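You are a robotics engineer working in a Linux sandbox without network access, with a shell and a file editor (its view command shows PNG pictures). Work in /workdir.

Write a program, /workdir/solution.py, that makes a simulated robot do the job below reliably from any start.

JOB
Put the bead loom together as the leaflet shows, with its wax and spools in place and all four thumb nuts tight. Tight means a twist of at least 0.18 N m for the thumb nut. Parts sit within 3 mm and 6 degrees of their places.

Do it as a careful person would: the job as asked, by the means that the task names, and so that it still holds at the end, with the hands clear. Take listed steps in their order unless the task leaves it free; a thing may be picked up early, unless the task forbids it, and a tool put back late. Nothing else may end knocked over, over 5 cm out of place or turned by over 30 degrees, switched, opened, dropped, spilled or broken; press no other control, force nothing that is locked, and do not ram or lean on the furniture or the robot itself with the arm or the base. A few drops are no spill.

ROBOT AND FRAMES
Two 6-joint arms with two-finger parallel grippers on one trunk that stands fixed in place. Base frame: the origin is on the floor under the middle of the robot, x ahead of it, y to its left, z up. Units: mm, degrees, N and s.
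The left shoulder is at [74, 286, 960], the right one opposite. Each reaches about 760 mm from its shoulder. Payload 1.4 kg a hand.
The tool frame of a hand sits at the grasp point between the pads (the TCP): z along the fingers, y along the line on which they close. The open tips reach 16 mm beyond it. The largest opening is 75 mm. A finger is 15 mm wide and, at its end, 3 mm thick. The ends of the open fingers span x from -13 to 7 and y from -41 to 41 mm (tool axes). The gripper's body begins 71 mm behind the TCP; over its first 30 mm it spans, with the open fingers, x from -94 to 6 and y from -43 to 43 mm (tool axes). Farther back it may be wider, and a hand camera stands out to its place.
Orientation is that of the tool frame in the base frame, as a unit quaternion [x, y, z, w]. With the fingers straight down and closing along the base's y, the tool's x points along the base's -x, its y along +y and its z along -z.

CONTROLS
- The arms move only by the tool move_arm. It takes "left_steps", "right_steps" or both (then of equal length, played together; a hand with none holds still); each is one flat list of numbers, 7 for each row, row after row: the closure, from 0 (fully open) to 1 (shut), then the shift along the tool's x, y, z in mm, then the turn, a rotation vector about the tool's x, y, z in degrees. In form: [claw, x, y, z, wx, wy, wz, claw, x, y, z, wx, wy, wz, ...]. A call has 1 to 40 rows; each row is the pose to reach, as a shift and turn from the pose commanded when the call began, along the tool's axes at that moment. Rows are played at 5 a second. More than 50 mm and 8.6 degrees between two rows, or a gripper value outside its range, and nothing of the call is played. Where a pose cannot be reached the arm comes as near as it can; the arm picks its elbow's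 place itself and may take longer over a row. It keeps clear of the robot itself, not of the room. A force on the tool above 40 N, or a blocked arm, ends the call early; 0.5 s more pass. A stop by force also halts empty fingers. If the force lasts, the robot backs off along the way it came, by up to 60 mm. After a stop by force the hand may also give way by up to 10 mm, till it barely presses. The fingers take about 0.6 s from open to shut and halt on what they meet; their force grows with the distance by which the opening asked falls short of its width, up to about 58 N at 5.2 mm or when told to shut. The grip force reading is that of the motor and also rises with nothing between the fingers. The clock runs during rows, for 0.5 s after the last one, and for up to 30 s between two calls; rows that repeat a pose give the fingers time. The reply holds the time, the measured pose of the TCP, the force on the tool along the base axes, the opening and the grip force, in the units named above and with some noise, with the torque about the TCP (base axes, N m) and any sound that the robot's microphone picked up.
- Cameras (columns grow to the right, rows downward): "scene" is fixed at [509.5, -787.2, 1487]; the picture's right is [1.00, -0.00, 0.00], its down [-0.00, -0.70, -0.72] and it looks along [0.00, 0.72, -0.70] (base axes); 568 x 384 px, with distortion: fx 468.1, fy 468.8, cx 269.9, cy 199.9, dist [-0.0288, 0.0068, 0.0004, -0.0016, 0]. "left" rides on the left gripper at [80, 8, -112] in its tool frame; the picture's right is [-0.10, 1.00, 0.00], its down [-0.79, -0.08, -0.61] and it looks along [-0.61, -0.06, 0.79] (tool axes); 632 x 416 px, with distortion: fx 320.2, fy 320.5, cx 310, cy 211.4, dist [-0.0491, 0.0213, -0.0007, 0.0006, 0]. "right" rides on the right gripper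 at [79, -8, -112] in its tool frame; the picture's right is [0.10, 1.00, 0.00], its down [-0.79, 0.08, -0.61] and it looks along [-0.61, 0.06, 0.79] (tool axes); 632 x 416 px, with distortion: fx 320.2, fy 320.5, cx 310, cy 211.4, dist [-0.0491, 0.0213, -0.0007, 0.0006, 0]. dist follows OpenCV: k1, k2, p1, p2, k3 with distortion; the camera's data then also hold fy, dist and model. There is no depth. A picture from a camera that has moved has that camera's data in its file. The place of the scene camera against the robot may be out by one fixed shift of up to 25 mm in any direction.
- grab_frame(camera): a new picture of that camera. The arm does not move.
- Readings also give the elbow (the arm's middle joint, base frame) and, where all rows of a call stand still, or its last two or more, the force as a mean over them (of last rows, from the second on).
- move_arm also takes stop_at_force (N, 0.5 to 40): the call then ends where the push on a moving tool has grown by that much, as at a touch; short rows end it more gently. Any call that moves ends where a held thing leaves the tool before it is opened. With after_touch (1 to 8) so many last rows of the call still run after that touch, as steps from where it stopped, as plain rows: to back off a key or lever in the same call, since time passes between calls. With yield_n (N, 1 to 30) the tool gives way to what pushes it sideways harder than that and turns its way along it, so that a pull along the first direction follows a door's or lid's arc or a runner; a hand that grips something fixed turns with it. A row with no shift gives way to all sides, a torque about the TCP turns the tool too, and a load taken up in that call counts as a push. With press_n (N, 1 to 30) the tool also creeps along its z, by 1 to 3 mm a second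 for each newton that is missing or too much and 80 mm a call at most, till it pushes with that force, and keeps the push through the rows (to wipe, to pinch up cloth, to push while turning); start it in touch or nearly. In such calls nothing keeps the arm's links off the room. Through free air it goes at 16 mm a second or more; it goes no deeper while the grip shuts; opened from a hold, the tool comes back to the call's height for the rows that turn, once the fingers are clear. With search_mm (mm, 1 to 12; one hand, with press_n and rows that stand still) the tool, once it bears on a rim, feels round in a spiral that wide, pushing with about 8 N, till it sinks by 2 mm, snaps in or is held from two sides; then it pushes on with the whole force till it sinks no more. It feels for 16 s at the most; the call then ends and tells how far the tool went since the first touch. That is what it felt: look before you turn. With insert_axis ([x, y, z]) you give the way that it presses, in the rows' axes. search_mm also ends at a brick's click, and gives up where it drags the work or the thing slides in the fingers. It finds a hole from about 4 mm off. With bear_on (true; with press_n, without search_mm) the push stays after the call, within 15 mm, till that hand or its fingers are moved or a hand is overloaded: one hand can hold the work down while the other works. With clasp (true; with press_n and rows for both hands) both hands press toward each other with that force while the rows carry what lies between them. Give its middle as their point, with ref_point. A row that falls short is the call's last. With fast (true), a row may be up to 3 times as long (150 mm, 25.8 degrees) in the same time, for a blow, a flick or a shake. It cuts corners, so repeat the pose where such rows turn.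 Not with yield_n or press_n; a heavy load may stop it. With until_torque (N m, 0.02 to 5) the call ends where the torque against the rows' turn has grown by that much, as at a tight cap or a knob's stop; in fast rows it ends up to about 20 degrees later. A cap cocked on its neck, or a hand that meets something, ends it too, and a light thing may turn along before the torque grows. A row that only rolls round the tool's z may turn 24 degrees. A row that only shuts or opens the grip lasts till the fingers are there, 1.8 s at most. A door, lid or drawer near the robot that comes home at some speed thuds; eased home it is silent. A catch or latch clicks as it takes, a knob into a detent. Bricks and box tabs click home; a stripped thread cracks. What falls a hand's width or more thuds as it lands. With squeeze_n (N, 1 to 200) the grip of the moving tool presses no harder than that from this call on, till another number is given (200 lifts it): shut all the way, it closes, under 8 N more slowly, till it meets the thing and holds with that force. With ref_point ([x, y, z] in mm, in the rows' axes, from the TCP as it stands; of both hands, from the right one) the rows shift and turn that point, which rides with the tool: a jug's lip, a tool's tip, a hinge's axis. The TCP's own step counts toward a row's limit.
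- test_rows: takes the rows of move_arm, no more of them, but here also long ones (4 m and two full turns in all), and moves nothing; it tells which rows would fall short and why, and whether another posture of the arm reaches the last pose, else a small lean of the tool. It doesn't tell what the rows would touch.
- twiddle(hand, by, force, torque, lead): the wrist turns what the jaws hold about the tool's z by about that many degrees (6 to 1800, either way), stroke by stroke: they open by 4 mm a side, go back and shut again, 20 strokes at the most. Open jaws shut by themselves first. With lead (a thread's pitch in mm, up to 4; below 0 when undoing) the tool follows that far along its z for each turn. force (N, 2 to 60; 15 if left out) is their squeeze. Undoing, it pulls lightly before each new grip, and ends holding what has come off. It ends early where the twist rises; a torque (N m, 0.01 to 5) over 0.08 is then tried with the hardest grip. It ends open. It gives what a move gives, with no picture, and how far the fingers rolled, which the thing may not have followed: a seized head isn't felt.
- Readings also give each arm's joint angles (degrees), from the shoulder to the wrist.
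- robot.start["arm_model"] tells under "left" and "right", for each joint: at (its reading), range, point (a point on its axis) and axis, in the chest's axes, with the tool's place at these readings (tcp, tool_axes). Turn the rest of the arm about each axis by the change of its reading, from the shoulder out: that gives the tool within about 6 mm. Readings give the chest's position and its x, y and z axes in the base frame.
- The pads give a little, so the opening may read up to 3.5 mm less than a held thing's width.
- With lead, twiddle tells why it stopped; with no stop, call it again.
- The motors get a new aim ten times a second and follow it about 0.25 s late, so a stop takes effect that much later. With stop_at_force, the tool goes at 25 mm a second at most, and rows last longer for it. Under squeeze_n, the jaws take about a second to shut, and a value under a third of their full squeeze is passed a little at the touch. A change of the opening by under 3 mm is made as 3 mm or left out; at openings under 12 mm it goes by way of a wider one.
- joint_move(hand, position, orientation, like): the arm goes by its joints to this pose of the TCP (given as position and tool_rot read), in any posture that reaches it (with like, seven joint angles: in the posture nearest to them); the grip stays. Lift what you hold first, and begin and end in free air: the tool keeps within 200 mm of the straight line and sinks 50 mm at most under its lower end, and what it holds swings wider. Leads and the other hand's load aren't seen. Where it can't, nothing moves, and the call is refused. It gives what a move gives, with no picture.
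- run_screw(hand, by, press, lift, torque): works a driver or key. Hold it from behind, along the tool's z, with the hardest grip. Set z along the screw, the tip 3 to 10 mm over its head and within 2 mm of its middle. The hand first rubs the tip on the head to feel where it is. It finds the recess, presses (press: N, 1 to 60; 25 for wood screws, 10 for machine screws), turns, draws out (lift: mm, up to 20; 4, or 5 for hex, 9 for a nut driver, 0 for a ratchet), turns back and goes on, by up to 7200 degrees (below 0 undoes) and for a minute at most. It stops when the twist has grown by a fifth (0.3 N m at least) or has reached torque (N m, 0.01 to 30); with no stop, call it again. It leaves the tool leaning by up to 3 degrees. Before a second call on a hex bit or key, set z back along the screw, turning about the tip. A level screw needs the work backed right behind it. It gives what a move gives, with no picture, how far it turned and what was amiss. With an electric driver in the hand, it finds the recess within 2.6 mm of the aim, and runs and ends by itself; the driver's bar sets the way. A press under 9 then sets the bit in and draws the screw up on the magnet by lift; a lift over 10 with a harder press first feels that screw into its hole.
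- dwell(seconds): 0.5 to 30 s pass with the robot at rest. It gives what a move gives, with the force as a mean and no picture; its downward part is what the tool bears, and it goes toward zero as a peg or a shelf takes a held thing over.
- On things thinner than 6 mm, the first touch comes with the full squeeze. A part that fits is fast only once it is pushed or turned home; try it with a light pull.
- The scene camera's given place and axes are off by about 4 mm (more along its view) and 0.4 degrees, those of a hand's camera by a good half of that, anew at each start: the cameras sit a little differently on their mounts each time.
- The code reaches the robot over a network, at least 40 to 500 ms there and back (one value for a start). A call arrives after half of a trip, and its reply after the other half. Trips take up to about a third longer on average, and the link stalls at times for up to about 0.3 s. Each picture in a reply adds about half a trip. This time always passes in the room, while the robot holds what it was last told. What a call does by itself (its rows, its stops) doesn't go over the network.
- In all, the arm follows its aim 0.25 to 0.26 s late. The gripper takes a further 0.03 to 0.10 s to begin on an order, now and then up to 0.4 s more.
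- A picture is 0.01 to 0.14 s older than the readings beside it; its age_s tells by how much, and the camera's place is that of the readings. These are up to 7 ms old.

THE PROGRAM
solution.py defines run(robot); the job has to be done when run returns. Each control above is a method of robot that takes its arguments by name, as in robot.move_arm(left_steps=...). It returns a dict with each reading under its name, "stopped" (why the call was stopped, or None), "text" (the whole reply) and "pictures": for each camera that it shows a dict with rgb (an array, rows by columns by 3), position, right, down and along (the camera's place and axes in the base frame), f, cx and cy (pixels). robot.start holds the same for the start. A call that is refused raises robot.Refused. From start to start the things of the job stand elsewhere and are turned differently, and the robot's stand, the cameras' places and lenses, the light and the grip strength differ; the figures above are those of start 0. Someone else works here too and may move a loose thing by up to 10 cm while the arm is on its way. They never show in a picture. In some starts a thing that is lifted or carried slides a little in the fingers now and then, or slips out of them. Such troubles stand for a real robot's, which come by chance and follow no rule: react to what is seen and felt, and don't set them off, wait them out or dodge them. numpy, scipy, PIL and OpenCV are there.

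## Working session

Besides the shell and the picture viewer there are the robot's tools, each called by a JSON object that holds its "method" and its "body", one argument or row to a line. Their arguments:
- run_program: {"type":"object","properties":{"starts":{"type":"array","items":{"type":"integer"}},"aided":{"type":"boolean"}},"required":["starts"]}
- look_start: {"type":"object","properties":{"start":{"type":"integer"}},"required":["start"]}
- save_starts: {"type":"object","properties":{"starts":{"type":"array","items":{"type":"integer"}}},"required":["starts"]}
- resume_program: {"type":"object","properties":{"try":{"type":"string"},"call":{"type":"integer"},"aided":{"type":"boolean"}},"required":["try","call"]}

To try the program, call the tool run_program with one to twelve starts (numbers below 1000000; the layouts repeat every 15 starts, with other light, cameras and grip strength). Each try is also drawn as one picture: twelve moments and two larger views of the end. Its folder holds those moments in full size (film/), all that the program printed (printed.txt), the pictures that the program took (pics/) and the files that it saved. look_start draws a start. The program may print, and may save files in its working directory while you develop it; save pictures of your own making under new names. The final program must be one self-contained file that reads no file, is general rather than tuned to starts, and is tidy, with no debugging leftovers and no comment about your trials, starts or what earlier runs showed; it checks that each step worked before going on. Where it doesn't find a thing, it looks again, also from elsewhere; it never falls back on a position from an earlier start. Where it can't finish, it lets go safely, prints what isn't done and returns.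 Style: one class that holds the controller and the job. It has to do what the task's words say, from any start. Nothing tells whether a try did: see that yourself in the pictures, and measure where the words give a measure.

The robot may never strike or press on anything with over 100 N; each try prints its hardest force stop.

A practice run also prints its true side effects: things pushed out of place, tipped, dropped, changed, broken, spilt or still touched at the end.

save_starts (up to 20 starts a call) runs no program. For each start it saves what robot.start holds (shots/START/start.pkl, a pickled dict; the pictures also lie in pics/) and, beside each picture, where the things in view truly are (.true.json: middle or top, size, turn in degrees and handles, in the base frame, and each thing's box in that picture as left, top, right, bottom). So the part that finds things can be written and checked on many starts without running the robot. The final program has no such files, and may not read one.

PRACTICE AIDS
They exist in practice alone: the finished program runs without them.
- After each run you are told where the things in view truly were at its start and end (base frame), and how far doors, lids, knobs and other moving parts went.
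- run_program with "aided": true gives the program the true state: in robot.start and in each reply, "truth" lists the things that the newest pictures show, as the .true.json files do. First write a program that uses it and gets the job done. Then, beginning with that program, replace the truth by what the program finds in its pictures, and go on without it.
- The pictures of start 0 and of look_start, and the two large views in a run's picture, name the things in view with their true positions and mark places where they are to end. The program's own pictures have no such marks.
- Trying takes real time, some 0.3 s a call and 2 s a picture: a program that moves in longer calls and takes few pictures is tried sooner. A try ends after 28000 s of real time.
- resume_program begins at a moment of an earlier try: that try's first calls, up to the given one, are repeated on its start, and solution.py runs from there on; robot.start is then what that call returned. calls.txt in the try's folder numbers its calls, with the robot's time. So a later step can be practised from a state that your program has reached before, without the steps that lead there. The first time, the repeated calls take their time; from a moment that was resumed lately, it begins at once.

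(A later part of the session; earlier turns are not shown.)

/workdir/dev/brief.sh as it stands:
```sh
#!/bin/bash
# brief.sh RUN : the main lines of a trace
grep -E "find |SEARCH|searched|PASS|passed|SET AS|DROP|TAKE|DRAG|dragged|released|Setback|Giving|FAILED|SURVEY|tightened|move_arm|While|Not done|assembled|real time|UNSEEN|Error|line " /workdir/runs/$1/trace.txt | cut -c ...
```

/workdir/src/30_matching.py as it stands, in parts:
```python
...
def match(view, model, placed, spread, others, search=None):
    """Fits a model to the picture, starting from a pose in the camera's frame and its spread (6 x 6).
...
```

View /workdir/v/a.png

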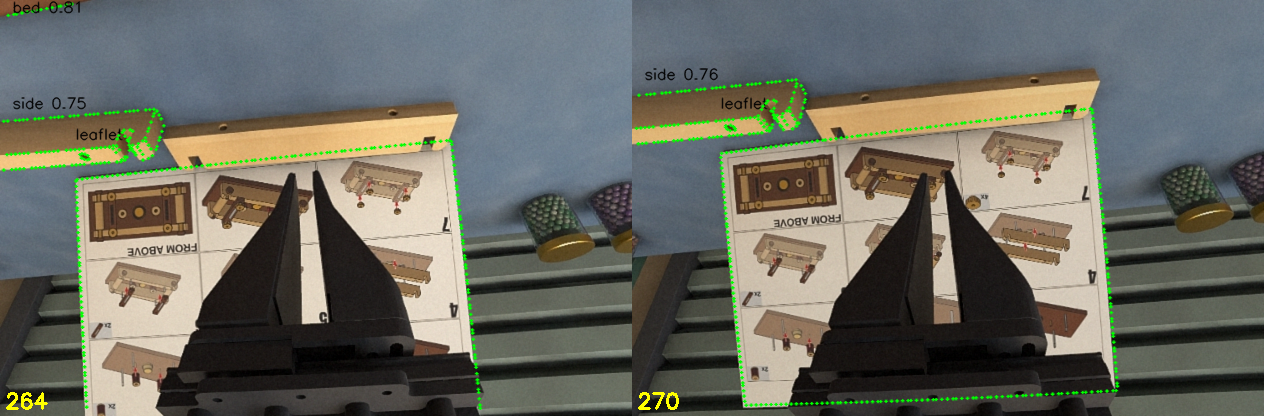

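```bash
cd /workdir && cat src/50_planning.py
```

```text
# ------------------------------------------------------------------------------------- planning

CELL, MAP_CORNER, MAP_SHAPE = 2.0, np.array([-200.0, -1000.0]), (650, 1000)
MARGINS = (2.0, 4.0, 7.0, 14.0, 30.0)
RELAY_COST, STROKE_STEP, NUT_OPENING, EASY_ELBOW, RUN_UP = 9.0, 4.0, 38.0, 52.0, 110.0


def cells(points):
    index = np.round((points[..., :2] - MAP_CORNER) / CELL).astype(int)
    return np.clip(index[..., 0], 0, MAP_SHAPE[0] - 1), np.clip(index[..., 1], 0, MAP_SHAPE[1] - 1)


def open_floor(world):
    """Points on the floor between which no wall can stand: round the table, the platform and the hands' first places."""
    table = GROUND[cv2.erode(world.bare.astype(np.uint8), np.ones((3, 3), np.uint8), borderValue=0) > 0]
    points = np.vstack([table, PLATFORM_TOP, *(carry(read, hand_points(SHUT)) for read in world.first_read.values())])
    corners = points[cv2.convexHull(points[:, :2].astype(np.float32), returnPoints=False)]
    return (corners * [1, 1, 0] + ring(np.zeros(3), Z, 30, 8)[0]).reshape(-1, 3)


def relief(world, without=(), extra=()):
    """The height at each spot of walls, robot and the parts that stand still."""
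    hulls = [open_floor(world), PLATFORM_TOP, *extra]
    for part in world.parts:
        if not part.known or part.parent in HANDS or any(part is other for other in without):
            continue
        at = where(world, part)
        if part.kind == "leaflet":
            slope = np.tan(np.radians(LEAFLET_SLOPE))
            hulls += [carry(at, box_corners([-215, y, 0], [215, 200, min((y + 8) * slope, 270)])) for y in range(-4, 150, 4)]
        else:
            hulls += [carry(at, hull) for hull in part.model.hulls]
    heights = np.full(MAP_SHAPE, 3000, np.float32)
    for hull in sorted(hulls, key=lambda hull: hull[:, 2].max()):
        outline = np.round((hull[:, 1::-1] - MAP_CORNER[::-1]) / CELL * 8).astype(np.int32)
        cv2.fillConvexPoly(heights, cv2.convexHull(outline), float(hull[:, 2].max()), shift=3)
    return heights


def height_maps(world, without=(), extra=()):
    """How high a point has to stay over each spot to keep each of the margins."""
    heights = relief(world, without, extra)
    discs = [cv2.getStructuringElement(cv2.MORPH_ELLIPSE, (2 * int(margin / CELL) + 1,) * 2) for margin in MARGINS]
    return np.array([np.maximum(cv2.dilate(heights, disc) + 0.7 * margin, TABLE + 1) for disc, margin in zip(discs, MARGINS)])


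def hand_points(opening):
    """Points all over the fingers, the gripper's body, the wrist and the camera, in the tool frame."""
    points = [skin([-94, -44, -101], [6, 44, -71], 9), skin([72, -20, -130], [94, 20, -106], 12),
              skin([-10, -6, -135], [72, 6, -120], 12)]
    points += [ring(np.array([-44.0, 0, z]), Z, 33 if z > -230 else 62, 16)[0] for z in range(-110, -270, -14)]
    for z in np.r_[16:-5:-4, -10:-72:-7]:
        back, thickness = (np.interp(-z, -FINGER[:, 0], FINGER[:, i]) for i in (1, 2))
        outline = skin([back, 0, -1], [FINGER_FRONT, thickness, 1], 7)
        outline = np.unique(outline * [1, 1, 0], axis=0) + [0, opening / 2, z]
        points += [outline, outline * [1, -1, 1]]
    return np.vstack(points)


HAND_OUTLINE = hand_points(45.0)[::3]


def part_points(model):
    return skin(model.corners.min(axis=0), model.corners.max(axis=0), 7)


def room(maps, poses, points):
    """For each pose, how many of the margins all the points keep."""
    kept = []
    for some in np.array_split(poses, 1 + len(poses) // 300):
        placed = carry(some, points)
        rows, columns = cells(placed)
        kept.append(sum((placed[..., 2] > layer[rows, columns]).all(axis=-1).astype(int) for layer in maps))
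    return np.concatenate(kept)


def reading_for(world, hand, goals, rounds=4):
    """What the arm has to read for its tool to be truly at the goals."""
    reads = goals
    for _ in range(rounds):
        reads = reads @ inverse(true_tool(world.arms[hand], world.mean[SLOTS[hand]], reads)) @ goals
    return reads


def body_gap(arm, reads):
    """How much farther than the robot demands the hand stays from the platform, and its camera from the arm's column."""
    points, camera = carry(reads, HAND_OUTLINE), carry(reads, [87.0, 0.0, -118.0])
    column = np.array([[*arm.base[:2], PLATFORM[1, 2]], [*arm.base[:2], 1000.0]])
    return np.minimum(np.linalg.norm(points - np.clip(points, *PLATFORM), axis=-1).min(axis=-1) - 19,
                      np.linalg.norm(camera - np.clip(camera, *column), axis=-1) - 88)


def slack_at(world, hand, goals):
    """How far an arm keeps from its limits (degrees or mm) at true poses, both as it stands and as it reads."""
    arm, reads = world.arms[hand], reading_for(world, hand, goals, 2)
    return np.minimum(joints_for(arm, np.array([goals, reads]))[1].min(axis=0), body_gap(arm, reads))


def effort(world, hand, maps, tools, points, lift):
    """How hard it is to come down by lift to each tool pose.

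    It is infinite if out of reach or in the way of things, and higher where something has gone wrong before.
    """
    flat = tools.reshape(-1, 4, 4)
    joints, slack = joints_for(world.arms[hand], flat)
    costs, near = np.full(len(flat), np.inf), np.flatnonzero(slack > 2)
    if len(near):
        slack[near] = slack_at(world, hand, np.array([flat[near], shift(lift * Z) @ flat[near]])).min(axis=0)
        near = np.flatnonzero(slack > 2)
    if len(near):
        stretch = np.maximum(EASY_ELBOW - joints[near, 2], 0) / 14
        costs[near] = np.array([np.inf, 4, 1.2, 0.3, 0, 0])[room(maps, flat[near], points)] + 8 / slack[near] + stretch
    for mishap in [tool for owner, tool in world.mishaps if owner == hand]:
        alike = np.einsum("nij,ij->n", flat[:, :3, :3], mishap[:3, :3]) > 2.85
        costs += 1.5 * (alike & (np.linalg.norm((flat - mishap)[:, :2, 3], axis=1) < 25))
    return costs.reshape(tools.shape[:-2])


def hold_on(model):
    """Where a part is gripped: its width, its top, how deep the fingers go, and places along it with their costs."""
    if model.fall:
        length, width, bottom, top = SHAPES[model.kind].body
        body, height = carry(model.lie, box_corners([-length, -width, bottom], [length, width, top])), model.body[3]
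        places = {0: 0} if length == width else {47: 0, -47: 0, 30: 4, -30: 4, 10: 8, -10: 8}
        return np.ptp(body[:, 1]), height, height - max(body[:, 2].mean() - 6, 2.5), places
    return {"wax": (32.0, 20.0, 11.0, {0: 0}), "spool": (27.0, 39.3, 20.0, {0: 0}), "nut": (27.0, NUT_HEIGHT, 11.0, {0: 0}),
            "side": (18.3, SIDE_HEIGHT, 24.0, {0: 1, 22: 0, -22: 0.2, 45: 2, -45: 2}),
            "comb": (22.0, COMB_HEIGHT, 9.3, {0: 0, 14: 0.2, -14: 0.2, 28: 1, -28: 1, 44: 3, -44: 3}),
            "roller": (26.0, 13.0, 22.0, {0: 0, 10: 0.1, -10: 0.1, 20: 0.5, -20: 0.5, 30: 3, -30: 3})}[model.kind]


def grips_for(model):
    """The ways to hold a part: tool poses in its frame, the points between the pads, costs, and its width there."""
    width, top, usual, offsets = hold_on(model)
    leans, poses, pads, costs = (-34, -28, -20, -10, 0, 8, 14, 20, 26, 32, 38, 44, 50, 55), [], [], []
    flips, leans = ((0, 180), leans[:-1]) if model.fall else ([0], leans[2:])
    for flip, lean, offset, depth in product(flips, leans, offsets, (usual, usual - 5) if model.kind == "roller" else [usual]):
        hole_in_sight = any(-62 < x - offset < np.interp(lean, (0, 14, 26), (42, 70, 150)) for x in (-STUD_X, STUD_X))
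        pads.append([offset, 0, top - depth / 2])
        poses.append(standing(offset, 0, flip, top - depth) @ fingertips(lean, min(depth / 2, 8)))
        costs.append((lean / 35) ** 2 + offsets[offset] + usual - depth + 4 * (model is SHAPES["side"] and not hole_in_sight))
        if SHAPES[model.kind].round:
            costs[-1] += min(((min(model.fall, 90) - righting(model, poses[-1])) / 10) ** 2, 10)
    return Record(poses=np.array(poses), pads=np.array(pads), costs=np.array(costs), width=width)


def righting(model, tool):
    """By how many degrees the tool can turn a fallen round part back up, before its camera or its back meets the table."""
    lean = np.degrees(np.arctan2(tool[0, 2], -tool[2, 2]))
    return min((50 if tool[1, 1] > 0 else 34) - lean, model.fall) if model.fall and not model.spin else 0.0


def fingertips(lean, bite):
    """The leaning tool with its lowest point at height zero, and its pads over the origin that far from their tips."""
    tool = pointing(0, lean)
    sunk = carry(tool, [[FINGER_FRONT - 0.5, 0, 16], [-7, 0, 16]])[:, 2].min()
    return shift([-carry(tool, [-3, 0, 16 - bite])[0], 0, -sunk]) @ tool


def way_out(tool):
    """The direction in which the open fingers rise past what lies between them."""
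    return unit(Z - tool[:3, 1] * tool[2, 1])


def same_as(model):
    """The turns that leave a part looking the same."""
    if model.round:
        return turn(Z, np.arange(0, 360, 12.0))
    flips = turn(Z, [0.0] if model.fall and model.kind != "spool" else [0.0, 180.0])
    return (flips[:, None] @ turn(X, np.arange(-40, 41, 10.0))).reshape(-1, 4, 4) if model.kind == "roller" else flips


def approaches(model, width):
    """The ways to meet a part, as (turn, opening, cost): squarely, or askew so that the closing fingers set it straight."""
    ways = [(np.eye(4), width + 18, 0.0), (np.eye(4), width + 11, 6.0)]
    for sign in (-1, 1):
        if model is SHAPES["side"]:
            ways += [(turn(X, sign * angle), width + 18 + angle / 2, (angle / 11) ** 2) for angle in (8, 16, 23, 30)]
        if model.kind == "comb":
            ways += [(turn(Z, sign * angle), min(width + 18 + 0.8 * angle, FULL_OPENING), angle / 8) for angle in (15, 30, 42, 52)]
    return ways


def taking(world, hand, model, at, maps, maps_without):
    """For each grip on a part at this pose: the least cost to take it so, the tool's pose in its frame, the opening."""
    grips, alike = grips_for(model), same_as(model)[:, None]
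    costs, tools, openings = [], [], []
    for askew, opening, cost in approaches(model, grips.width):
        swung = alike @ shift(grips.pads) @ askew @ shift(-grips.pads)
        efforts = effort(world, hand, maps, at @ swung @ grips.poses, hand_points(opening), 25) + cost + 4 * alike[..., 2, 1] ** 2
        if askew[1, 1] < 1:
            free = room(maps_without, (shift(6 * Z) @ at @ swung).reshape(-1, 4, 4), part_points(model)).reshape(efforts.shape)
            efforts += np.array([8, 3, 1, 0, 0, 0])[free]
        costs += list(efforts)
        tools += list(swung @ grips.poses)
        openings += [opening] * len(alike)
    best, each = np.argmin(costs, axis=0), np.arange(len(grips.poses))
    return Record(costs=np.array(costs)[best, each] + grips.costs, tools=np.array(tools)[best, each], openings=np.array(openings)[best])


def putting(world, hand, model, at, maps, lift):
    """For each grip: the least cost to set a part down at this pose, and the tool's pose in that frame."""
    grips = grips_for(model)
    tools = same_as(model)[:, None] @ grips.poses
    efforts = effort(world, hand, maps, at @ tools, hand_points(grips.width + 7), lift) + 4 * tools[..., 2, 1] ** 2
    return Record(costs=efforts.min(axis=0), tools=tools[efforts.argmin(axis=0), np.arange(len(grips.poses))])


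def strokes_for(world, maps, seat):
    """The hand and the longest clockwise run of tool poses, relative to a nut on this seat, with which to turn it."""
    angles, best = -np.arange(0, 720, STROKE_STEP), Record(worth=0, hand=None, tools=[])
    for hand in HANDS:
        for lean in (0, 10, 20, 28, 36, 44):
            tools = turn(Z, angles) @ shift((NUT_HEIGHT - 7.5) * Z) @ fingertips(lean, 8.5)
            fine = effort(world, hand, maps, seat @ tools, hand_points(NUT_OPENING), 8) < 6.1
            fine &= joints_for(world.arms[hand], seat @ tools)[0][:, 2] > EASY_ELBOW
            for first in np.flatnonzero(fine[1:] & ~fine[:-1]) + 1:
                run = tools[first:first + np.argmin(np.append(fine[first:], False))]
                if len(run) * (1 - lean / 100) > best.worth:
                    best = Record(worth=len(run) * (1 - lean / 100), hand=hand, tools=run)
    return best


def seats(kind):
    """Where parts of this kind belong, in the bed's frame."""
    both, sides_top = (-1, 1), BED_TOP + SIDE_HEIGHT
    return {"wax": [standing(0, 0, 0, BED_TOP)], "spool": [standing(i * PEG_X, 0, 0, BED_TOP) for i in both],
            "side": [standing(0, j * STUD_Y, 0, BED_TOP) for j in both],
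            "roller": [standing(i * NOTCH_X, 0, 90, BED_TOP + NOTCH_FLOOR + AXLE_RADIUS) for i in both],
            "comb": [standing(i * STUD_X, 0, 90, sides_top) for i in both],
            "nut": [standing(i * STUD_X, j * STUD_Y, 0, sides_top + COMB_HEIGHT + NUT_TRAVEL) for i in both for j in both]}[kind]


REST_SLOTS = [shift([0, side * REST_AXLE_X, REST_AXLE_HEIGHT]) for side in (-1, 1)]
# How far above its seat a part first meets what guides it there.
ENTRY = dict(wax=RING_TOP - BED_TOP, spool=PEG_TOP - BED_TOP, side=STUD_TOP - BED_TOP,
             roller=SIDE_HEIGHT - NOTCH_FLOOR + 8, comb=STUD_TOP - BED_TOP - SIDE_HEIGHT,
             nut=STUD_TOP - BED_TOP - SIDE_HEIGHT - COMB_HEIGHT - NUT_TRAVEL)


def vacant(world, kind, parent, places):
    taken = [part.base[:2, 3] for part in world.fitted + world.parts if part.kind == kind and part.parent is parent]
    return [place for place in places if all(np.linalg.norm(place[:2, 3] - other) > 10 for other in taken)]


def free_seats(world, kind):
    return vacant(world, kind, world.bed, seats(kind))


def free_spots(world, model, maps, count):
    """Some level poses on the table where it has been seen bare, and where nothing stands near such a part."""
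    draws = np.random.default_rng(0)
    x, y, yaw = draws.uniform([230, -480, 0], [560, 480, 180], (1500, 3)).T
    spots = shift(np.c_[x, y, np.full(len(x), TABLE)]) @ turn(Z, yaw)
    index = np.round((carry(spots, model.around[0])[..., :2] - GROUND[0, 0, :2]) / 10).astype(int)
    inner = cv2.erode(world.bare.astype(np.uint8), np.ones((5, 5), np.uint8), borderValue=0) > 0
    spots = spots[inner[np.maximum(index[..., 0], 0), index[..., 1]].all(axis=1)]
    points = carry(shift(3 * Z) @ grounded(model.resting, part_points(model)), part_points(model))
    return spots[np.argsort(-room(maps, spots, points), kind="stable")[:count]] if len(spots) else spots


def cheapest_move(part, takes, puts, parent, place):
    """The best hand and grip, given the costs of both hands at both ends."""
    costs = np.array([takes[hand].costs + puts[hand].costs for hand in HANDS])
    side, grip = np.unravel_index(np.argmin(costs), costs.shape)
    take, put, grips = takes[HANDS[side]], puts[HANDS[side]], grips_for(part.model)
    return Record(cost=costs[side, grip], urgency=put.costs[grip], hand=HANDS[side], part=part, parent=parent, place=place,
                  take=take.tools[grip], opening=take.openings[grip], grip=grips.poses[grip], put=put.tools[grip],
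                  width=grips.width, takes=takes, puts=puts)


def relays(world, move, maps):
    """The moves that set a part on a free spot, from where another grip or the other hand can take it on."""
    model = move.part.model
    for spot in free_spots(world, model, maps, 40) @ model.resting:
        downs = {hand: putting(world, hand, model, spot, maps, 25) for hand in HANDS}
        relay = cheapest_move(move.part, move.takes, downs, None, spot)
        relay.cost += 4 + min((downs[hand].costs + grips_for(model).costs + move.puts[hand].costs).min() for hand in HANDS)
        yield relay


def hooks(half, top):
    """Poses of the shut fingers just outside a part's face that lies this far along x, and what each costs.

    A part that is just higher than the bed may also be hooked near its top.
    """
    points, tools, costs = hand_points(SHUT), [], []
    levels = (4.5, top - 6) if BED_TOP + 7 < top < 35 else (4.5,)
    for level, yaw, skew, lean, roll in product(levels, (0, 90, 180, 270), (-20, 0, 20), (0, 20, 32, 44, 52, 58), (-90, 0, 90)):
        tool = pointing(yaw + skew, lean, roll)
        tips = carry(tool, points[points[:, 2] > -20])
        rise = level - tips[:, 2].min()
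        low = tips[tips[:, 2] + rise < top + 3]
        tools.append(shift([half + 6 - low[:, 0].min(), -low[:, 1].mean(), rise]) @ tool)
        costs.append((lean / 50) ** 2 + abs(skew) / 15 + (level > 5))
    return np.array(tools), np.array(costs)


def drags(world, move, maps, at, depth=2):
    """The moves that shift a part along the table with the fingertips, so that it can be taken afterwards."""
    model, foot = move.part.model, inverse(move.part.model.resting)
    (length, width, _), top = model.corners.max(axis=0), hold_on(model)[1] + model.resting[2, 3]
    points, core = (carry(foot, skin([inset - length, inset - width, inset], [length - inset, width - inset, top], 7)) for inset in (3, min(width, 9)))
    for face, half in ((0, length), (90, width), (180, length), (270, width)):
        tools, strain = hooks(half, top)
        tools = foot @ turn(Z, face) @ tools
        for distance in (60, 115):
            way = at @ shift(np.linspace(0, -distance, 6)[:, None] * turn(Z, face)[:3, 0])
            crowding = np.array([20, 9, 6, 3, 1, 0])[room(maps, way, points)].max() if room(maps, way, core).all() else np.inf
            costs = np.array([effort(world, hand, maps, way[:, None] @ tools, hand_points(SHUT), 20).max(axis=0) for hand in HANDS])
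            side, best = np.unravel_index(np.argmin(costs + strain), costs.shape)
            cost, place = 1 + costs[side, best] + strain[best] + crowding, way[-1]
            if np.isfinite(cost):
                takes = {hand: taking(world, hand, model, place, maps, maps) for hand in HANDS}
                onward = [cheapest_move(move.part, takes, move.puts, None, None)]
                if onward[0].cost > RELAY_COST and depth > 1:
                    onward += drags(world, move, maps, place, depth - 1)
                yield Record(cost=cost + min(option.cost for option in onward), hand=HANDS[side], part=move.part,
                             parent=None, place=place, take=tools[best], opening=SHUT, grip=None)


def plan_move(world, kind):
    """The next move for a loose part of this kind, a dropped one first: to a seat, or to a better spot if no grip serves at both ends."""
    loose = [part for part in world.parts if part.kind == kind and part.known and part.parent is not world.bed]
    stray, free, moves = [part for part in loose if part.dropped][:1], free_seats(world, kind), []
    maps, clear, bed = height_maps(world), height_maps(world, stray), where(world, world.bed)
    puts = [{hand: putting(world, hand, SHAPES[kind], bed @ seat, clear, ENTRY[kind] + 8) for hand in HANDS} for seat in free]
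    for part in stray or loose:
        without = height_maps(world, [part])
        takes = {hand: taking(world, hand, part.model, where(world, part), maps, without) for hand in HANDS}
        moves.append([cheapest_move(part, takes, put, world.bed, seat) for put, seat in zip(puts, free)])
    shares = [[row[seat] for row, seat in zip(moves, order)] for order in permutations(range(len(free)), len(moves))]
    share = min(shares, key=lambda share: sum(min(move.cost, 3 * RELAY_COST) for move in share))
    for move in sorted(share, key=lambda move: move.cost - 2 * min(move.urgency, RELAY_COST)):
        if move.cost > RELAY_COST:
            without = height_maps(world, [move.part])
            options = [move, *relays(world, move, without)]
            if kind == "comb" or stray:
                options += drags(world, move, without, where(world, move.part))
            move = min(options, key=lambda option: option.cost)
        if np.isfinite(move.cost):
            break
    return move


def plan_clearing(world):
    """A move that gets a nut or comb bar away from where the finished loom would wall it in, if there is any such."""
    bed, now = where(world, world.bed), height_maps(world)
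    loom = [carry(bed @ seat, hull) for kind in ENTRY for seat in seats(kind) for hull in SHAPES[kind].hulls]
    loose = [part for part in world.parts if part.kind in ENTRY and part.known]
    later = height_maps(world, loose, loom)
    for part in loose:
        at = where(world, part)
        if part.kind in ("comb", "nut") and not part.model.fall and np.linalg.norm((at - bed)[:2, 3]) < 300:
            takes, walled = ({hand: taking(world, hand, part.model, at, maps, later) for hand in HANDS} for maps in (now, later))
            if min(walled[hand].costs.min() for hand in HANDS) > 5 + min(takes[hand].costs.min() for hand in HANDS):
                puts = {hand: putting(world, hand, part.model, bed @ seats(part.kind)[0], now, 25) for hand in HANDS}
                moves = relays(world, Record(part=part, takes=takes, puts=puts), height_maps(world, [part], loom))
                return min((move for move in moves if np.isfinite(move.cost)), key=lambda move: move.cost, default=None)
    return None


def plan_pick(world, part):
    """The move that picks up a fallen part. If there is no room for that, it is dragged, or a round one is gripped anyhow."""
    def pick(model):
        takes = {hand: taking(world, hand, model, at @ turn(Z, part.model.spin - model.spin), maps, without) for hand in HANDS}
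        puts = {hand: changed(take, costs=np.zeros_like(take.costs)) for hand, take in takes.items()}
        return cheapest_move(changed(part, model=model), takes, puts, None, None)

    maps, without, at = height_maps(world), height_maps(world, [part]), where(world, part)
    moves = [pick(part.model)]
    if np.isinf(moves[0].cost):
        moves += drags(world, moves[0], without, at)
        moves += [pick(tipped(SHAPES[part.kind], part.model.fall, spin)) for spin in range(15, 180, 15) if SHAPES[part.kind].round]
    move = min(moves, key=lambda move: move.cost)
    if move.part.model is not part.model:
        set_part(world, part, None, at @ turn(Z, part.model.spin - move.part.model.spin), on_table(3.0, 3.0))
        part.model = move.part.model
    return changed(move, part=part)


def plan_set_down(world, hand, part):
    """The move that sets a held part on a free spot; a round one that had fallen is turned up as far as the hand can."""
    model, maps, tool = part.model, height_maps(world), inverse(where(world, part)) @ where(world, hand)
    width, resting, yaws = grips_for(model).width, model.resting, [0.0, 180.0]
    if SHAPES[part.kind].round:
        resting, yaws = turn(Y, -righting(model, tool)), np.arange(0, 360, 20.0)
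    resting = grounded(resting, np.vstack([model.corners, carry(tool, hand_points(width + 9)) - 1.5 * resting[2, :3]]))
    places = (free_spots(world, model, maps, 720 // len(yaws))[:, None] @ turn(Z, yaws) @ resting).reshape(-1, 4, 4)
    costs = effort(world, hand, maps, places @ tool, hand_points(width + 9), 25)
    costs += np.array([np.inf, 9, 6, 3, 1, 0])[room(maps, shift(3 * Z) @ places, model.corners)]
    costs += np.linalg.norm((places - where(world, part))[:, :2, 3], axis=1) / 1000
    moves = [Record(cost=cost, hand=hand, part=part, parent=None, place=place, put=tool, width=width) for cost, place in zip(costs, places)]
    return min(moves, key=lambda move: move.cost, default=Record(cost=np.inf))


def plan_pass(world, giver, part):
    """The move with which the other hand takes a fallen part by its top, while the giver holds it in the air at the move's place."""
    taker, model, maps, draws = other_hand(giver), SHAPES[part.kind], height_maps(world), np.random.default_rng(0)
    held, grips = inverse(where(world, part)) @ where(world, giver), grips_for(model)
    tools = (part.model.lie @ same_as(model)[:, None] @ grips.poses).reshape(-1, 4, 4)
    gaps = KDTree(carry(held, hand_points(world.opening[giver]))).query(carry(tools, HAND_OUTLINE))[0].min(axis=1)
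    strain = np.resize(grips.costs, len(tools)) + np.where(gaps > 22, np.maximum(50 - gaps, 0) / 4, np.inf)
    chosen = np.argsort(strain)[:16]
    places = pose(Rotation.random(12000, random_state=0).as_matrix(), draws.uniform([300, -150, 880], [520, 150, 1100], (12000, 3)))
    slack = np.minimum(joints_for(world.arms[giver], places @ held)[1], joints_for(world.arms[taker], places[:, None] @ tools[chosen])[1].max(axis=1))
    places = places[np.argsort(-slack)[:150]]
    takes = places[:, None] @ tools[chosen]
    loaded = np.vstack([hand_points(FULL_OPENING), carry(inverse(held), part_points(part.model))])
    costs = sum(effort(world, taker, maps, takes @ shift(-back * Z), HAND_OUTLINE, 0)
                + effort(world, giver, maps, places @ held @ shift(-back / 2 * Z), loaded, 0)[:, None] for back in (0, RUN_UP))
    costs += strain[chosen] + 1 + takes[..., 2, 2]
    place, tool = np.unravel_index(np.argmin(costs), costs.shape)
    return Record(cost=costs[place, tool], hand=taker, part=part, place=places[place], take=tools[chosen[tool]],
                  grip=grips.poses[chosen[tool] % len(grips.poses)], opening=grips.width + 24)


def alike_tools(model, in_hand):
    """The tool's poses in a place's frame that set a held part there."""
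    alike = same_as(model)
    if model.round:
        alike = turn(Z, np.arange(0, 360, 2.0))
    elif model.kind == "roller":
        alike = (turn(Z, [0.0, 180.0])[:, None] @ turn(X, np.arange(-90, 90, 2.0))).reshape(-1, 4, 4)
    return alike @ inverse(in_hand)


def departure(model, at, place):
    """How far a part is from a place: sideways, upwards and in degrees."""
    placed, axis = inverse(place) @ at, 2 if model.round else 0
    angle = np.degrees(np.arccos(min(abs(placed[axis, axis]), 1.0)))
    return np.linalg.norm((at - place)[:2, 3]), (at - place)[2, 3], angle if model.kind == "roller" else max(angle, tilt(placed))


def sits(world, part, seat):
    """Tells whether a part is home on this seat. The wax looks higher than it is if its sharp edge is up."""
    sideways, upwards, angle = departure(part.model, where(world, part), where(world, world.bed) @ seat)
    return not part.model.fall and sideways < 6 and -8 < upwards < (5 if part.kind == "wax" else 3) and angle < 6


def joint_path(arm, corners, step, turn_step):
    """Tool poses along straight lines in joint space, no farther apart than the steps."""
    path = []
    for first, last in zip(corners, corners[1:]):
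        fine = forward(arm, np.linspace(first, last, 9))[0]
        ways = untwist(inverse(fine[:-1]) @ fine[1:])
        count = 8 * max(np.linalg.norm(ways[:, :3], axis=1).max() / step, np.linalg.norm(ways[:, 3:], axis=1).max() / turn_step)
        path.append(forward(arm, np.linspace(first, last, 2 + int(count))[1:])[0])
    return np.concatenate(path)


def route(world, hand, maps, points, start, goal):
    """The corners (joint angles) of a short and clear way between two poses as the arm reads them, or None."""
    arm, errors, draws = world.arms[hand], world.mean[SLOTS[hand]], np.random.default_rng(0)
    first, last = joints_for(arm, np.array([start, goal]))[0]
    ups = [np.array([0, -raised, 0, 0, 0, 0]) for raised in (0.0, 8.0, 18.0, 32.0)]
    ways = [[first, first + up, last + down, last] for up in ups for down in ups]
    for _ in range(40):
        tuck = draws.normal([0, -20, 15, 0, 0, 0], [4, 12, 20, 15, 10, 10])
        ways.append([first, first + ups[1], first + tuck, last + tuck, last + ups[1], last])
    best, lowest = None, np.inf
    for number, corners in enumerate(ways):
        corners = [corner for corner, before in zip(corners, [None] + corners) if before is None or np.abs(corner - before).max() > 1e-6]
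        if len(corners) < 2:
            return [first, last]
        if number >= len(ups) ** 2 and lowest < 60:
            break
        inner = np.array(corners[1:-1]).reshape(-1, 6)
        inner = np.vstack([inner, true_joints(arm, errors, inner)]) if len(inner) else inner
        if ((inner < arm.limits[:, 0] + 1) | (inner > arm.limits[:, 1] - 1)).any():
            continue
        path = joint_path(arm, corners, 12.0, 4.0)
        if len(path) * 0.15 < lowest:
            tools = true_tool(arm, errors, path)
            rising = np.cumprod(np.diff(path[:, 2, 3], prepend=start[2, 3]) > 5) * (np.arange(len(path)) < 3)
            kept = np.maximum(room(maps, tools, points), rising)
            cost = len(path) * 0.15 + np.array([np.inf, 40, 12, 4, 1, 0])[kept].sum()
            cost += 4 * np.maximum(10 - body_gap(arm, path), 0).sum()
            if cost < lowest:
                best, lowest = corners, cost
    return best
```

```bash
cd /workdir && dev/brief.sh 048_start115 200 | grep -v "^      find" | sed -n '1,14p'; echo ...; dev/brief.sh 048_start115 220 | sed -n '/DROPPED comb/,$p' | grep -v FAILED | head -50
```

```text
[16 31s] SURVEY [('bed', 424, 51), ('rest', 222, 194), ('side', 372, 304), ('comb', 640, -66), ('comb', 601, -356), ('roller', 241, 170), ('roller', 204, 218), ('spool', 532, -260), ('spool', 484, -16
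[16 31s] TAKE wax right cost 1.1 lean 14 grip [-5.  0. 26.] askew  at [ 470. -243.  740.] -> seat [0. 0.] true ([468.0, -243.0, 750.0], 130.0, 0)
[28 52s] DROPPED wax row 7 at [ 496. -102.  856.] in bed [161. -53. 116.] -> ([547.0, -143.0, 756.0], 74.0, 90)
Setback: the arm was stopped on its way.
[30 56s] SEARCH wax [([547.0, -143.0, 756.0], 74.0, 90)]
[34 61s]   searched [(90, [548.0, -141.0, 740.0], 165, None)] [([547.0, -143.0, 756.0], 74.0, 90)]
[34 61s] TAKE wax90 right cost 3.5 lean 44 grip [ 8. -0. 25.] askew [-0.  0.] at [ 548. -141.  740.] -> SPOT  true ([547.0, -143.0, 756.0], 74.0, 90)
[43 77s] SET ASIDE right
[51 92s]   released bed77 spo84 spo71 nut74 nut74 nut76 ([397.0, -178.0, 750.0], 98.0, 0) bed [([423.0, 48.0, 784.0], -46.0, 0)]
[51 92s] SEARCH wax [([397.0, -178.0, 750.0], 98.0, 0)]
[116 255s]   searched [] [([397.0, -178.0, 750.0], 98.0, 0)]
Setback: a wax can't be found.
[116 255s] TAKE spool right cost 1.3 lean 10 grip [-2.  0. 36.] askew  at [ 392. -180.  740.] -> seat [49.  0.] true ([454.0, -164.0, 754.0], 88.0, 90)
      [127] move_arm None ['heard: thud, thud']
...
[392 1135s] DROPPED comb row 6 at [ 570. -146.  862.] in bed [242. -26. 121.] -> ([590.0, -204.0, 749.0], -64.0, 0)
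Setback: the arm was stopped on its way.
[394 1139s] SEARCH comb [([638.0, -69.0, 749.0], 27.0, 0), ([590.0, -204.0, 749.0], -64.0, 0)]
      find comb 10s (0, '', [[1.0, -0.0, -0.0, 591.0], [0.0, 1.0, 0.0, -205.0], [0.0, -0.0, 1.0, 746.0], [0.0, 0.0, 0.0, 1.0]], 'tilt 0', 'd 322 s 0.76 q 1.72', True)
      find comb 8s (0, '', [[1.0, -0.0, -0.0, 590.0], [0.0, 1.0, 0.0, -205.0], [0.0, -0.0, 1.0, 746.0], [0.0, 0.0, 0.0, 1.0]], 'tilt 0', 'd 267 s 0.75 q 1.72', True)
[398 1153s]   searched [(0, [637.0, -70.0, 740.0], -63, np.float64(0.78)), (0, [589.0, -206.0, 740.0], 26, None)] [([638.0, -69.0, 749.0], 27.0, 0), ([590.0, -204.0, 749.0], -64.0, 0)]
[398 1153s] TAKE comb right cost 1.4 lean 20 grip [-7.  0. 20.] askew [0. 0.] at [ 589. -206.  740.] -> seat [-80.   0.] true ([590.0, -204.0, 749.0], -64.0, 0)
[410 1182s] DROPPED comb row 10 at [507. -17. 856.] in bed [104.  18. 116.] -> ([566.0, -79.0, 748.0], 148.0, 152)
Setback: the arm was stopped on its way.
[412 1186s] SEARCH comb [([639.0, -68.0, 749.0], 25.0, 0), ([566.0, -79.0, 748.0], 148.0, 152)]
      find comb 10s (152, '', [[-1.0, 1.0, -0.0, 566.0], [-1.0, -1.0, 0.0, -82.0], [0.0, 0.0, 1.0, 750.0], [0.0, 0.0, 0.0, 1.0]], 'tilt 0', 'd 330 s 0.79 q 1.57', True)
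      find comb 9s (152, '', [[1.0, -1.0, -0.0, 565.0], [1.0, 1.0, 0.0, -82.0], [-0.0, -0.0, 1.0, 750.0], [0.0, 0.0, 0.0, 1.0]], 'tilt 0', 'd 276 s 0.69 q 1.49', True)
[416 1199s]   searched [(0, [637.0, -70.0, 740.0], -63, np.float64(0.74)), (152, [565.0, -82.0, 740.0], 58, None)] [([639.0, -68.0, 749.0], 25.0, 0), ([566.0, -79.0, 748.0], 148.0, 152)]
[416 1199s] TAKE comb152 right cost 1.0 lean 14 grip [-52.   0.  22.] askew [0. 0.] at [565. -82. 740.] -> SPOT  true ([566.0, -79.0, 748.0], 148.0, 152)
[425 1222s]     load 0.28/121* 0.29/106 0.30/74 UNSEEN in hand [-0.2  0.  -0.6  0.  -0.   0. ] rel  bed 0.70 ([567.0, -83.0, 789.0], 148.0, 151)
[425 1222s] PASS ON cost 4.3 [ 433.   22. 1014.] [ 0.  -0.9 -0.3] grip [-37.   0.  19.] lean 32
      [439] move_arm stopped in row 1 (left hand): the held thing left the tool; the commanded pose is now the measured one ['heard: thud', 'stopped in row 1 (left hand): the held thing left the tool; the commanded pose 
[439 1248s]   passed ([464.0, -14.0, 798.0], 118.0, 31)
Setback: the arm was stopped.
[440 1249s] SEARCH comb [([647.0, -67.0, 749.0], 19.0, 0), ([464.0, -14.0, 798.0], 118.0, 31)]
      find comb 13s (152, '', [[1.0, 1.0, -0.0, 400.0], [-1.0, 1.0, 0.0, -253.0], [0.0, -0.0, 1.0, 750.0], [0.0, 0.0, 0.0, 1.0]], 'tilt 0', 'd 446 s 0.51 q 0.92', True)
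      find comb 11s (90, '', [[0.0, 1.0, -0.0, 569.0], [-1.0, 0.0, 0.0, -449.0], [0.0, 0.0, 1.0, 752.0], [0.0, 0.0, 0.0, 1.0]], 'tilt 0', 'd 443 s 0.53 q 0.31', False)
      find comb 12s None
      find comb 11s (152, '', [[1.0, 1.0, 0.0, 395.0], [-1.0, 1.0, -0.0, -245.0], [-0.0, 0.0, 1.0, 750.0], [0.0, 0.0, 0.0, 1.0]], 'tilt 0', 'd 481 s 0.48 q 1.03', False)
      find comb 13s (90, '', [[-0.0, -1.0, 0.0, 562.0], [1.0, -0.0, -0.0, -471.0], [0.0, 0.0, 1.0, 750.0], [0.0, 0.0, 0.0, 1.0]], 'tilt 0', 'd 463 s 0.54 q 0.21', False)
      find comb 11s (152, '', [[-0.0, -1.0, -0.0, 626.0], [1.0, -0.0, -0.0, -69.0], [0.0, -0.0, 1.0, 760.0], [0.0, 0.0, 0.0, 1.0]], 'tilt 19', 'd 380 s 0.75 q 1.32', False)
      find comb 8s (0, '', [[-0.0, -1.0, 0.0, 639.0], [1.0, -0.0, 0.0, -73.0], [-0.0, 0.0, 1.0, 753.0], [0.0, 0.0, 0.0, 1.0]], 'tilt 2', 'd 279 s 0.63 q 1.46', True)
[460 1357s]   searched [(0, [642.0, -70.0, 740.0], -66, np.float64(0.46)), (0, [640.0, -73.0, 746.0], 108, None)] [([647.0, -67.0, 749.0], 19.0, 0), ([464.0, -14.0, 798.0], 118.0, 31)]
[460 1357s] TAKE comb left cost 8.7 lean 55 grip [-39.   0.  17.] askew [-0.  0.] at [640. -73. 746.] -> seat [-80.   0.] true ([647.0, -67.0, 749.0], 19.0, 0)
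Setback: the comb doesn't go into its place.
[557 1514s] SET ASIDE left
[567 1532s]   released bed67 com24! com77 ([484.0, 173.0, 749.0], 27.0, 0) bed [([423.0, 48.0, 784.0], -46.0, 0)]
[567 1532s] TAKE comb left cost 0.8 lean 8 grip [-5.  0. 19.] askew [0. 0.] at [482. 173. 740.] -> seat [-80.   0.] true ([484.0, 173.0, 749.0], 27.0, 0)
[588 1566s]   released bed70 res76 com7! rol59 rol61 ([369.0, 106.0, 813.0], 134.0, 0) bed [([423.0, 48.0, 784.0], -46.0, 0)]
[588 1566s] DRAG right cost 7.4 lean 32 at [642. -71. 740.] -> [595.  35.] joints [ 9. 73. 47. 29. 82. 77.] true ([464.0, -14.0, 798.0], 118.0, 31)
Setback: the comb isn't where it was.
[594 1589s] SEARCH comb [([369.0, 106.0, 813.0], 134.0, 0), ([464.0, -14.0, 798.0], 118.0, 31)]
[659 1721s]   searched [] [([369.0, 106.0, 813.0], 134.0, 0), ([464.0, -14.0, 798.0], 118.0, 31)]
Setback: a comb can't be found.
Giving up: not found.
Not done: 1 x wax not in place; 2 x spool not in place; 2 x roller not in place; 1 x comb not in place; 4 x nut not in place; 4 x nut not tight.
```

```bash
cd /workdir && python3 - <<'E'
import glob,re,collections
rows=[];n=0
for f in sorted(glob.glob('runs/0[2-4]*/trace.txt')):
    L=open(f).read().split('\n')
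    if not any('SURVEY' in l for l in L): continue
    n+=1
    last=None
    for i,l in enumerate(L):
        m=re.match(r'\[(\d+) (\d+)s\] TAKE (\w+)',l)
        if m: last=(int(m.group(1)),m.group(3))
        m=re.match(r'\s+\[(\d+)\] move_arm stopped in row (\d+).*left the tool',l)
        if m and last:
            nxt=next((x for x in L[i+1:i+6] if 'Setback' in x),'')
            s=next((x for x in L[i+1:i+12] if 'SEARCH' in x),'')
            rows.append((f[5:-10],last[1],int(m.group(1))-last[0],int(m.group(2)),nxt[9:45],re.findall(r', (\d+)\)',s)))
print(n,len(rows))
for r in rows: print(*r)
E
```

```text
72 26
024_start17 comb 12 5 the arm was stopped on its way. []
028_start28 side 9 9 the arm was stopped. []
028_start30 nut 13 6 the arm was stopped on its way. []
042_start36 spool90 11 1 the arm was stopped on its way. ['0', '90']
042_start37 spool 8 7 the arm was stopped. ['90', '0']
042_start37 side90 29 10 the arm was stopped on its way. ['0', '0']
042_start37 roller 9 5 the arm was stopped. ['9', '9']
043_start44 nut 8 6 the arm was stopped. ['0', '0', '0', '0']
044_start55 wax 10 4 the arm was stopped on its way. ['0']
044_start57 roller 8 5 the arm was stopped. ['9', '27']
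044_start57 nut 11 5 the arm was stopped. ['0', '0', '47', '0']
044_start59 roller 9 5 the arm was stopped. ['9', '9']
044_start59 roller 10 5 the arm was stopped. ['10', '9']
044_start59 roller 11 7 the arm was stopped on its way. ['9', '109']
044_start63 wax 10 6 the arm was stopped on its way. ['90']
047_start103 wax90 9 4 the arm was stopped on its way. ['90']
047_start103 side 8 6 the arm was stopped. ['0', '0']
047_start103 comb152 8 6 the arm was stopped. ['152', '0']
047_start104 side 11 4 row 1 steps farther than a row can;  ['0', '0']
047_start106 side90 28 13 the arm was stopped on its way. ['0', '90']
047_start106 comb90 11 4 the arm was stopped on its way. ['90', '0']
048_start108 wax90 8 7 the arm was stopped. ['90']
048_start109 side90 8 5 the arm was stopped. ['90', '0']
048_start109 roller 13 5 row 1 steps farther than a row can;  ['9', '159']
048_start109 comb 11 5 row 1 steps farther than a row can;  ['152', '0']
048_start115 comb152 23 1 the arm was stopped. ['0', '31']
```

```bash
cd /workdir && dev/brief.sh 048_start114 210 | sed -n '/DROPPED nut/,$p' | grep -v -E "FAILED|SEARCH" | sed -E 's/\[\[[^]]*, ([-0-9.]+)\], \[[^]]*, ([-0-9.]+)\], \[[^]]*, ([-0-9.]+)\], \[0.0, 0.0, 0.0, 1.0\]\]/\1 \2 \3/; s/np.float64//g; s/\.0\b//g' | head -64
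```

```text
[665 1316s] DROPPED nut row 2 at [280. -12. 837.] in bed [ 205. -105.   97.] -> ([293, -64, 748], -174, 180)
Setback: the arm was stopped on its way.
      find nut 2s (50, '', 290 -66 753, 'tilt 0', 'd 303 s 0.48 q 1.23', False)
      find nut 2s (180, '', 292 -65 748, 'tilt 0', 'd 217 s 0.53 q 1.50', True)
[672 1331s]   searched [(180, [292, -65, 740], 0, None), (0, [591, 166, 740], 0, None), (0, [327, -99, 740], 0, (0.66)), (0, [273, 124, 740], 0, (0.67))] [([592, 16
[672 1331s] TAKE nut180 right cost 2.7 lean 28 grip [ 2.  0. 20.] askew  at [292. -65. 740.] -> SPOT  true ([293, -64, 748], -174, 180)
[681 1347s] SET ASIDE right
[690 1361s]   released bed60 nut55 nut60 nut62 ([409, -85, 748], -171, 0) bed [([398, 186, 784], -93, 0)]
      find nut 3s (0, '', 409 -87 751, 'tilt 0', 'd 305 s 0.64 q 1.64', True)
      find nut 3s (0, '', 409 -86 751, 'tilt 0', 'd 217 s 0.64 q 1.62', True)
[694 1369s]   searched [(0, [409, -86, 740], 0, None), (0, [591, 166, 740], 0, None), (0, [327, -99, 740], 0, (0.69)), (0, [273, 124, 740], 0, None)] [([592, 166, 748], -
[694 1369s] TAKE nut left cost 1.4 lean 10 grip [-1.  0. 23.] askew  at [409. -86. 740.] -> seat [-80. -50.] true ([409, -85, 748], -171, 0)
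[708 1397s] DROPPED nut row 3 at [439.  44. 845.] in bed [139.  50. 105.] -> ([427, -26, 748], -161, 0)
Setback: the arm was stopped on its way.
      find nut 5s (0, '', 426 -27 751, 'tilt 0', 'd 331 s 0.73 q 1.73', True)
      find nut 2s (0, '', 426 -27 751, 'tilt 0', 'd 226 s 0.72 q 1.72', True)
[714 1409s]   searched [(0, [426, -27, 740], 0, None), (0, [591, 166, 740], 0, None), (0, [327, -99, 740], 0, (0.73)), (0, [273, 124, 740], 0, None)] [([592, 166, 748], -
[714 1409s] TAKE nut left cost 1.2 lean 0 grip [-3.  0. 22.] askew  at [426. -27. 740.] -> seat [-80. -50.] true ([427, -26, 748], -161, 0)
[726 1433s] DROPPED nut row 11 at [412. 186. 862.] in bed [ -1.  16. 122.] -> ([407, 157, 773], -160, 108)
Setback: the arm was stopped on its way.
      find nut 6s (90, '', 406 161 771, 'tilt 0', 'd 296 s 0.57 q 0.98', True)
      find nut 4s (50, '', 405 161 770, 'tilt 0', 'd 217 s 0.46 q 0.89', False)
      find nut 4s (90, '', 652 357 759, 'tilt 31', 'd 424 s 0.49 q 0.85', False)
      find nut 4s None
      find nut 3s None
      find nut 4s (50, '', 670 85 760, 'tilt 0', 'd 456 s 0.53 q 0.95', False)
      find nut 2s None
      find nut 2s None
      find nut 2s None
      find nut 5s None
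      find nut 3s None
      find nut 3s None
      find nut 3s (50, '', 405 160 770, 'tilt 0', 'd 345 s 0.57 q 0.91', False)
      find nut 4s None
      find nut 3s (90, '', 651 352 758, 'tilt 31', 'd 421 s 0.53 q 0.99', True)
[764 1544s]   searched [(90, [657, 348, 747], -36, None), (0, [591, 166, 740], 0, (0.76)), (0, [327, -99, 740], 0, None), (0, [273, 124, 740], 0, None)] [([592, 166, 748]
[764 1544s] TAKE nut90 left cost 14.5 lean 14 grip [ 5. -0. 24.] askew [-0.  0.] at [657. 348. 747.] -> SPOT  true ([592, 166, 748], -134, 0)
Setback: the nut isn't where it was.
      find nut 4s None
      find nut 4s None
      find nut 4s None
      find nut 3s None
      find nut 3s (90, '', 403 160 771, 'tilt 0', 'd 299 s 0.53 q 0.89', True)
      find nut 3s (50, '', 405 161 770, 'tilt 0', 'd 218 s 0.45 q 0.90', False)
      find nut 3s (90, '', 405 161 771, 'tilt 0', 'd 226 s 0.52 q 0.92', True)
[783 1601s]   searched [(90, [405, 161, 758], -167, None), (0, [591, 166, 740], 0, (0.75)), (0, [327, -100, 740], 0, (0.73)), (0, [273, 124, 740], 0, None)] [([592,
Setback: a nut can't be reached.
      find nut 3s (90, '', 405 161 771, 'tilt 0', 'd 296 s 0.52 q 0.90', True)
      find nut 4s None
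      find nut 3s None
      find nut 2s (90, '', 403 161 771, 'tilt 0', 'd 250 s 0.47 q 0.76', False)
      find nut 4s None
      find nut 2s (50, '', 659 323 760, 'tilt 0', 'd 444 s 0.71 q 1.01', False)
      find nut 5s None
      find nut 5s None
      find nut 1s None
      find nut 2s (50, '', 668 73 760, 'tilt 0', 'd 418 s 0.45 q 1.22', False)
      find nut 2s None
      find nut 2s None
      find nut 2s None
      find nut 2s (50, '', 403 164 770, 'tilt 0', 'd 326 s 0.52 q 0.92', True)
      find nut 4s None
      find nut 2s None
      find nut 1s (90, '', 403 161 771, 'tilt 0', 'd 226 s 0.54 q 0.92', True)
```

```bash
cd /workdir && cat dev/stuck.py dev/stuckshow.py dev/stuck2.py; ls /tmp/stuck
```

```text
"""stuck.py RUNPREFIX : saves the worlds in which a part couldn't be reached -> /tmp/stuck"""
from lib import *
import re,os
os.makedirs('/tmp/stuck',exist_ok=True)
for d in sorted(glob.glob(f'/workdir/runs/{sys.argv[1]}*')):
    last=None; seen=[]
    for l in open(d+'/trace.txt'):
        m=re.match(r'\[(\d+) \d+s\] CHECKPOINT (\w+)',l)
        if m: last=m.groups()
        if "can't be reached" in l and l.startswith('Setback'):
            w=pickle.load(open(f'{d}/ck_{last[0]}.pkl','rb'))['world']; ps=[p for p in w.parts if p.kind==last[1] and p.known and p.dropped]
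            if not ps: continue
            at=where(w,ps[0])[:3,3]
            if any(k==last[1] and np.linalg.norm(at-a)<25 for k,a in seen): continue
            seen.append((last[1],at)); pickle.dump((w,last[1]),open(f'/tmp/stuck/{os.path.basename(d).replace("start","")}_{last[0]}.pkl','wb'))
from lib import *
import os
def refresh(w):
    for p in w.parts+w.fitted:
        f=p.model.fall; p.model=[m for m in FALLEN[p.kind] if m.fall==f][0] if f else SHAPES[p.kind]
    for p in w.fitted: w.bed.model=joined(w.bed.model,p.model,p.base)
def cases(pat=''):
    for f in sorted(glob.glob(f'/tmp/stuck/*{pat}*.pkl')):
        w,k=pickle.load(open(f,'rb')); refresh(w); yield os.path.basename(f)[:-4],w,[p for p in w.parts if p.kind==k and p.known and p.dropped][0]
if __name__=='__main__':
    ims=[]
    for n,w,p in cases(*sys.argv[1:]):
        at=where(w,p); r,c=cells(at[:3,3]); h,h0=(np.pad(x,70,constant_values=3000)[r:r+140,c:c+140] for x in(relief(w),relief(w,[p])))
        im=cv2.cvtColor(np.clip(60+(np.maximum(h,TABLE)-TABLE)*3+30*(h>TABLE),0,255).astype(np.uint8),cv2.COLOR_GRAY2BGR); im[h!=h0]=(0,0,255)
        im=cv2.resize(im[::-1,::-1],None,fx=2,fy=2,interpolation=0); cv2.putText(im,f'{n} {p.kind}{p.model.fall} t{tilt(at):.0f}',(2,12),0,.45,(0,255,0),1); cv2.putText(im,str(at[:3,3].round()),(2,272),0,.45,(0,255,0),1); ims.append(im)
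    sheet(ims,4)
from stuckshow import *
for n,w,p in cases(*sys.argv[1:]):
    at=where(w,p)
    if at[0,3]>680: continue
    t=time.time(); f=p.model.fall; m=plan_pick(w,p) if f else plan_move(w,p.kind)
    print(n,p.kind,f,'%.0fs'%(time.time()-t),'DRAG' if m.grip is None else 'TAKE','cost %.1f'%m.cost,m.hand,'spin',getattr(p.model,'spin',0),'open',round(m.opening),'tool',m.take[:3,3].round(),'tilt %.0f'%tilt(m.take),'' if m.place is None else (m.place[:2,3]-at[:2,3]).round())
047_100_131.pkl
047_100_760.pkl
047_100_99.pkl
047_101_476.pkl
047_103_802.pkl
047_103_852.pkl
047_104_106.pkl
047_104_362.pkl
047_104_497.pkl
047_104_55.pkl
047_106_620.pkl
047_106_627.pkl
047_106_637.pkl
047_107_160.pkl
047_107_300.pkl
047_107_356.pkl
```

```bash
cd /workdir/dev && python3 stuck.py 048 && python3 stuckshow.py 048 && echo ok && python3 stuck2.py
```

```text
ok
047_100_99 spool 90 2s TAKE cost 12.0 left spin 90 open 57 tool [-7.  0. 24.] tilt 38 
047_101_476 roller 0 2s TAKE cost 7.2 left spin 0 open 44 tool [-6. -2. 13.] tilt 22 [-531. -232.]
047_103_802 nut 90 3s TAKE cost inf left spin 0 open 44 tool [ 2.  0. 25.] tilt 34 
047_104_106 spool 90 2s TAKE cost 12.0 right spin 135 open 65 tool [-7.  0. 24.] tilt 38 
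047_104_362 roller 0 25s DRAG cost 26.9 left spin 0 open 8 tool [81.  0. 24.] tilt 20 [-115.    3.]
047_104_55 wax 90 2s TAKE cost 13.8 right spin 45 open 54 tool [-8.  0. 25.] tilt 50 
047_107_160 spool 90 2s TAKE cost 11.4 right spin 135 open 65 tool [-6.  0. 25.] tilt 26 
047_107_300 side 0 1s TAKE cost 3.0 left spin 0 open 36 tool [30. -0. 38.] tilt 44 [-625.  -58.]
047_107_356 side 90 2s TAKE cost inf left spin 0 open 64 tool [49.  0. 20.] tilt 34 
048_109_836 nut 50 4s TAKE cost inf left spin 0 open 44 tool [ 2.  0. 24.] tilt 34 
048_112_412 side 90 5s TAKE cost inf left spin 0 open 64 tool [49.  0. 20.] tilt 34 
048_114_783 nut 90 4s TAKE cost inf left spin 0 open 44 tool [ 2.  0. 25.] tilt 34 
048_115_333 roller 0 23s TAKE cost inf left spin 0 open 44 tool [-0.  5.  6.] tilt 44 [-384. -125.]
```

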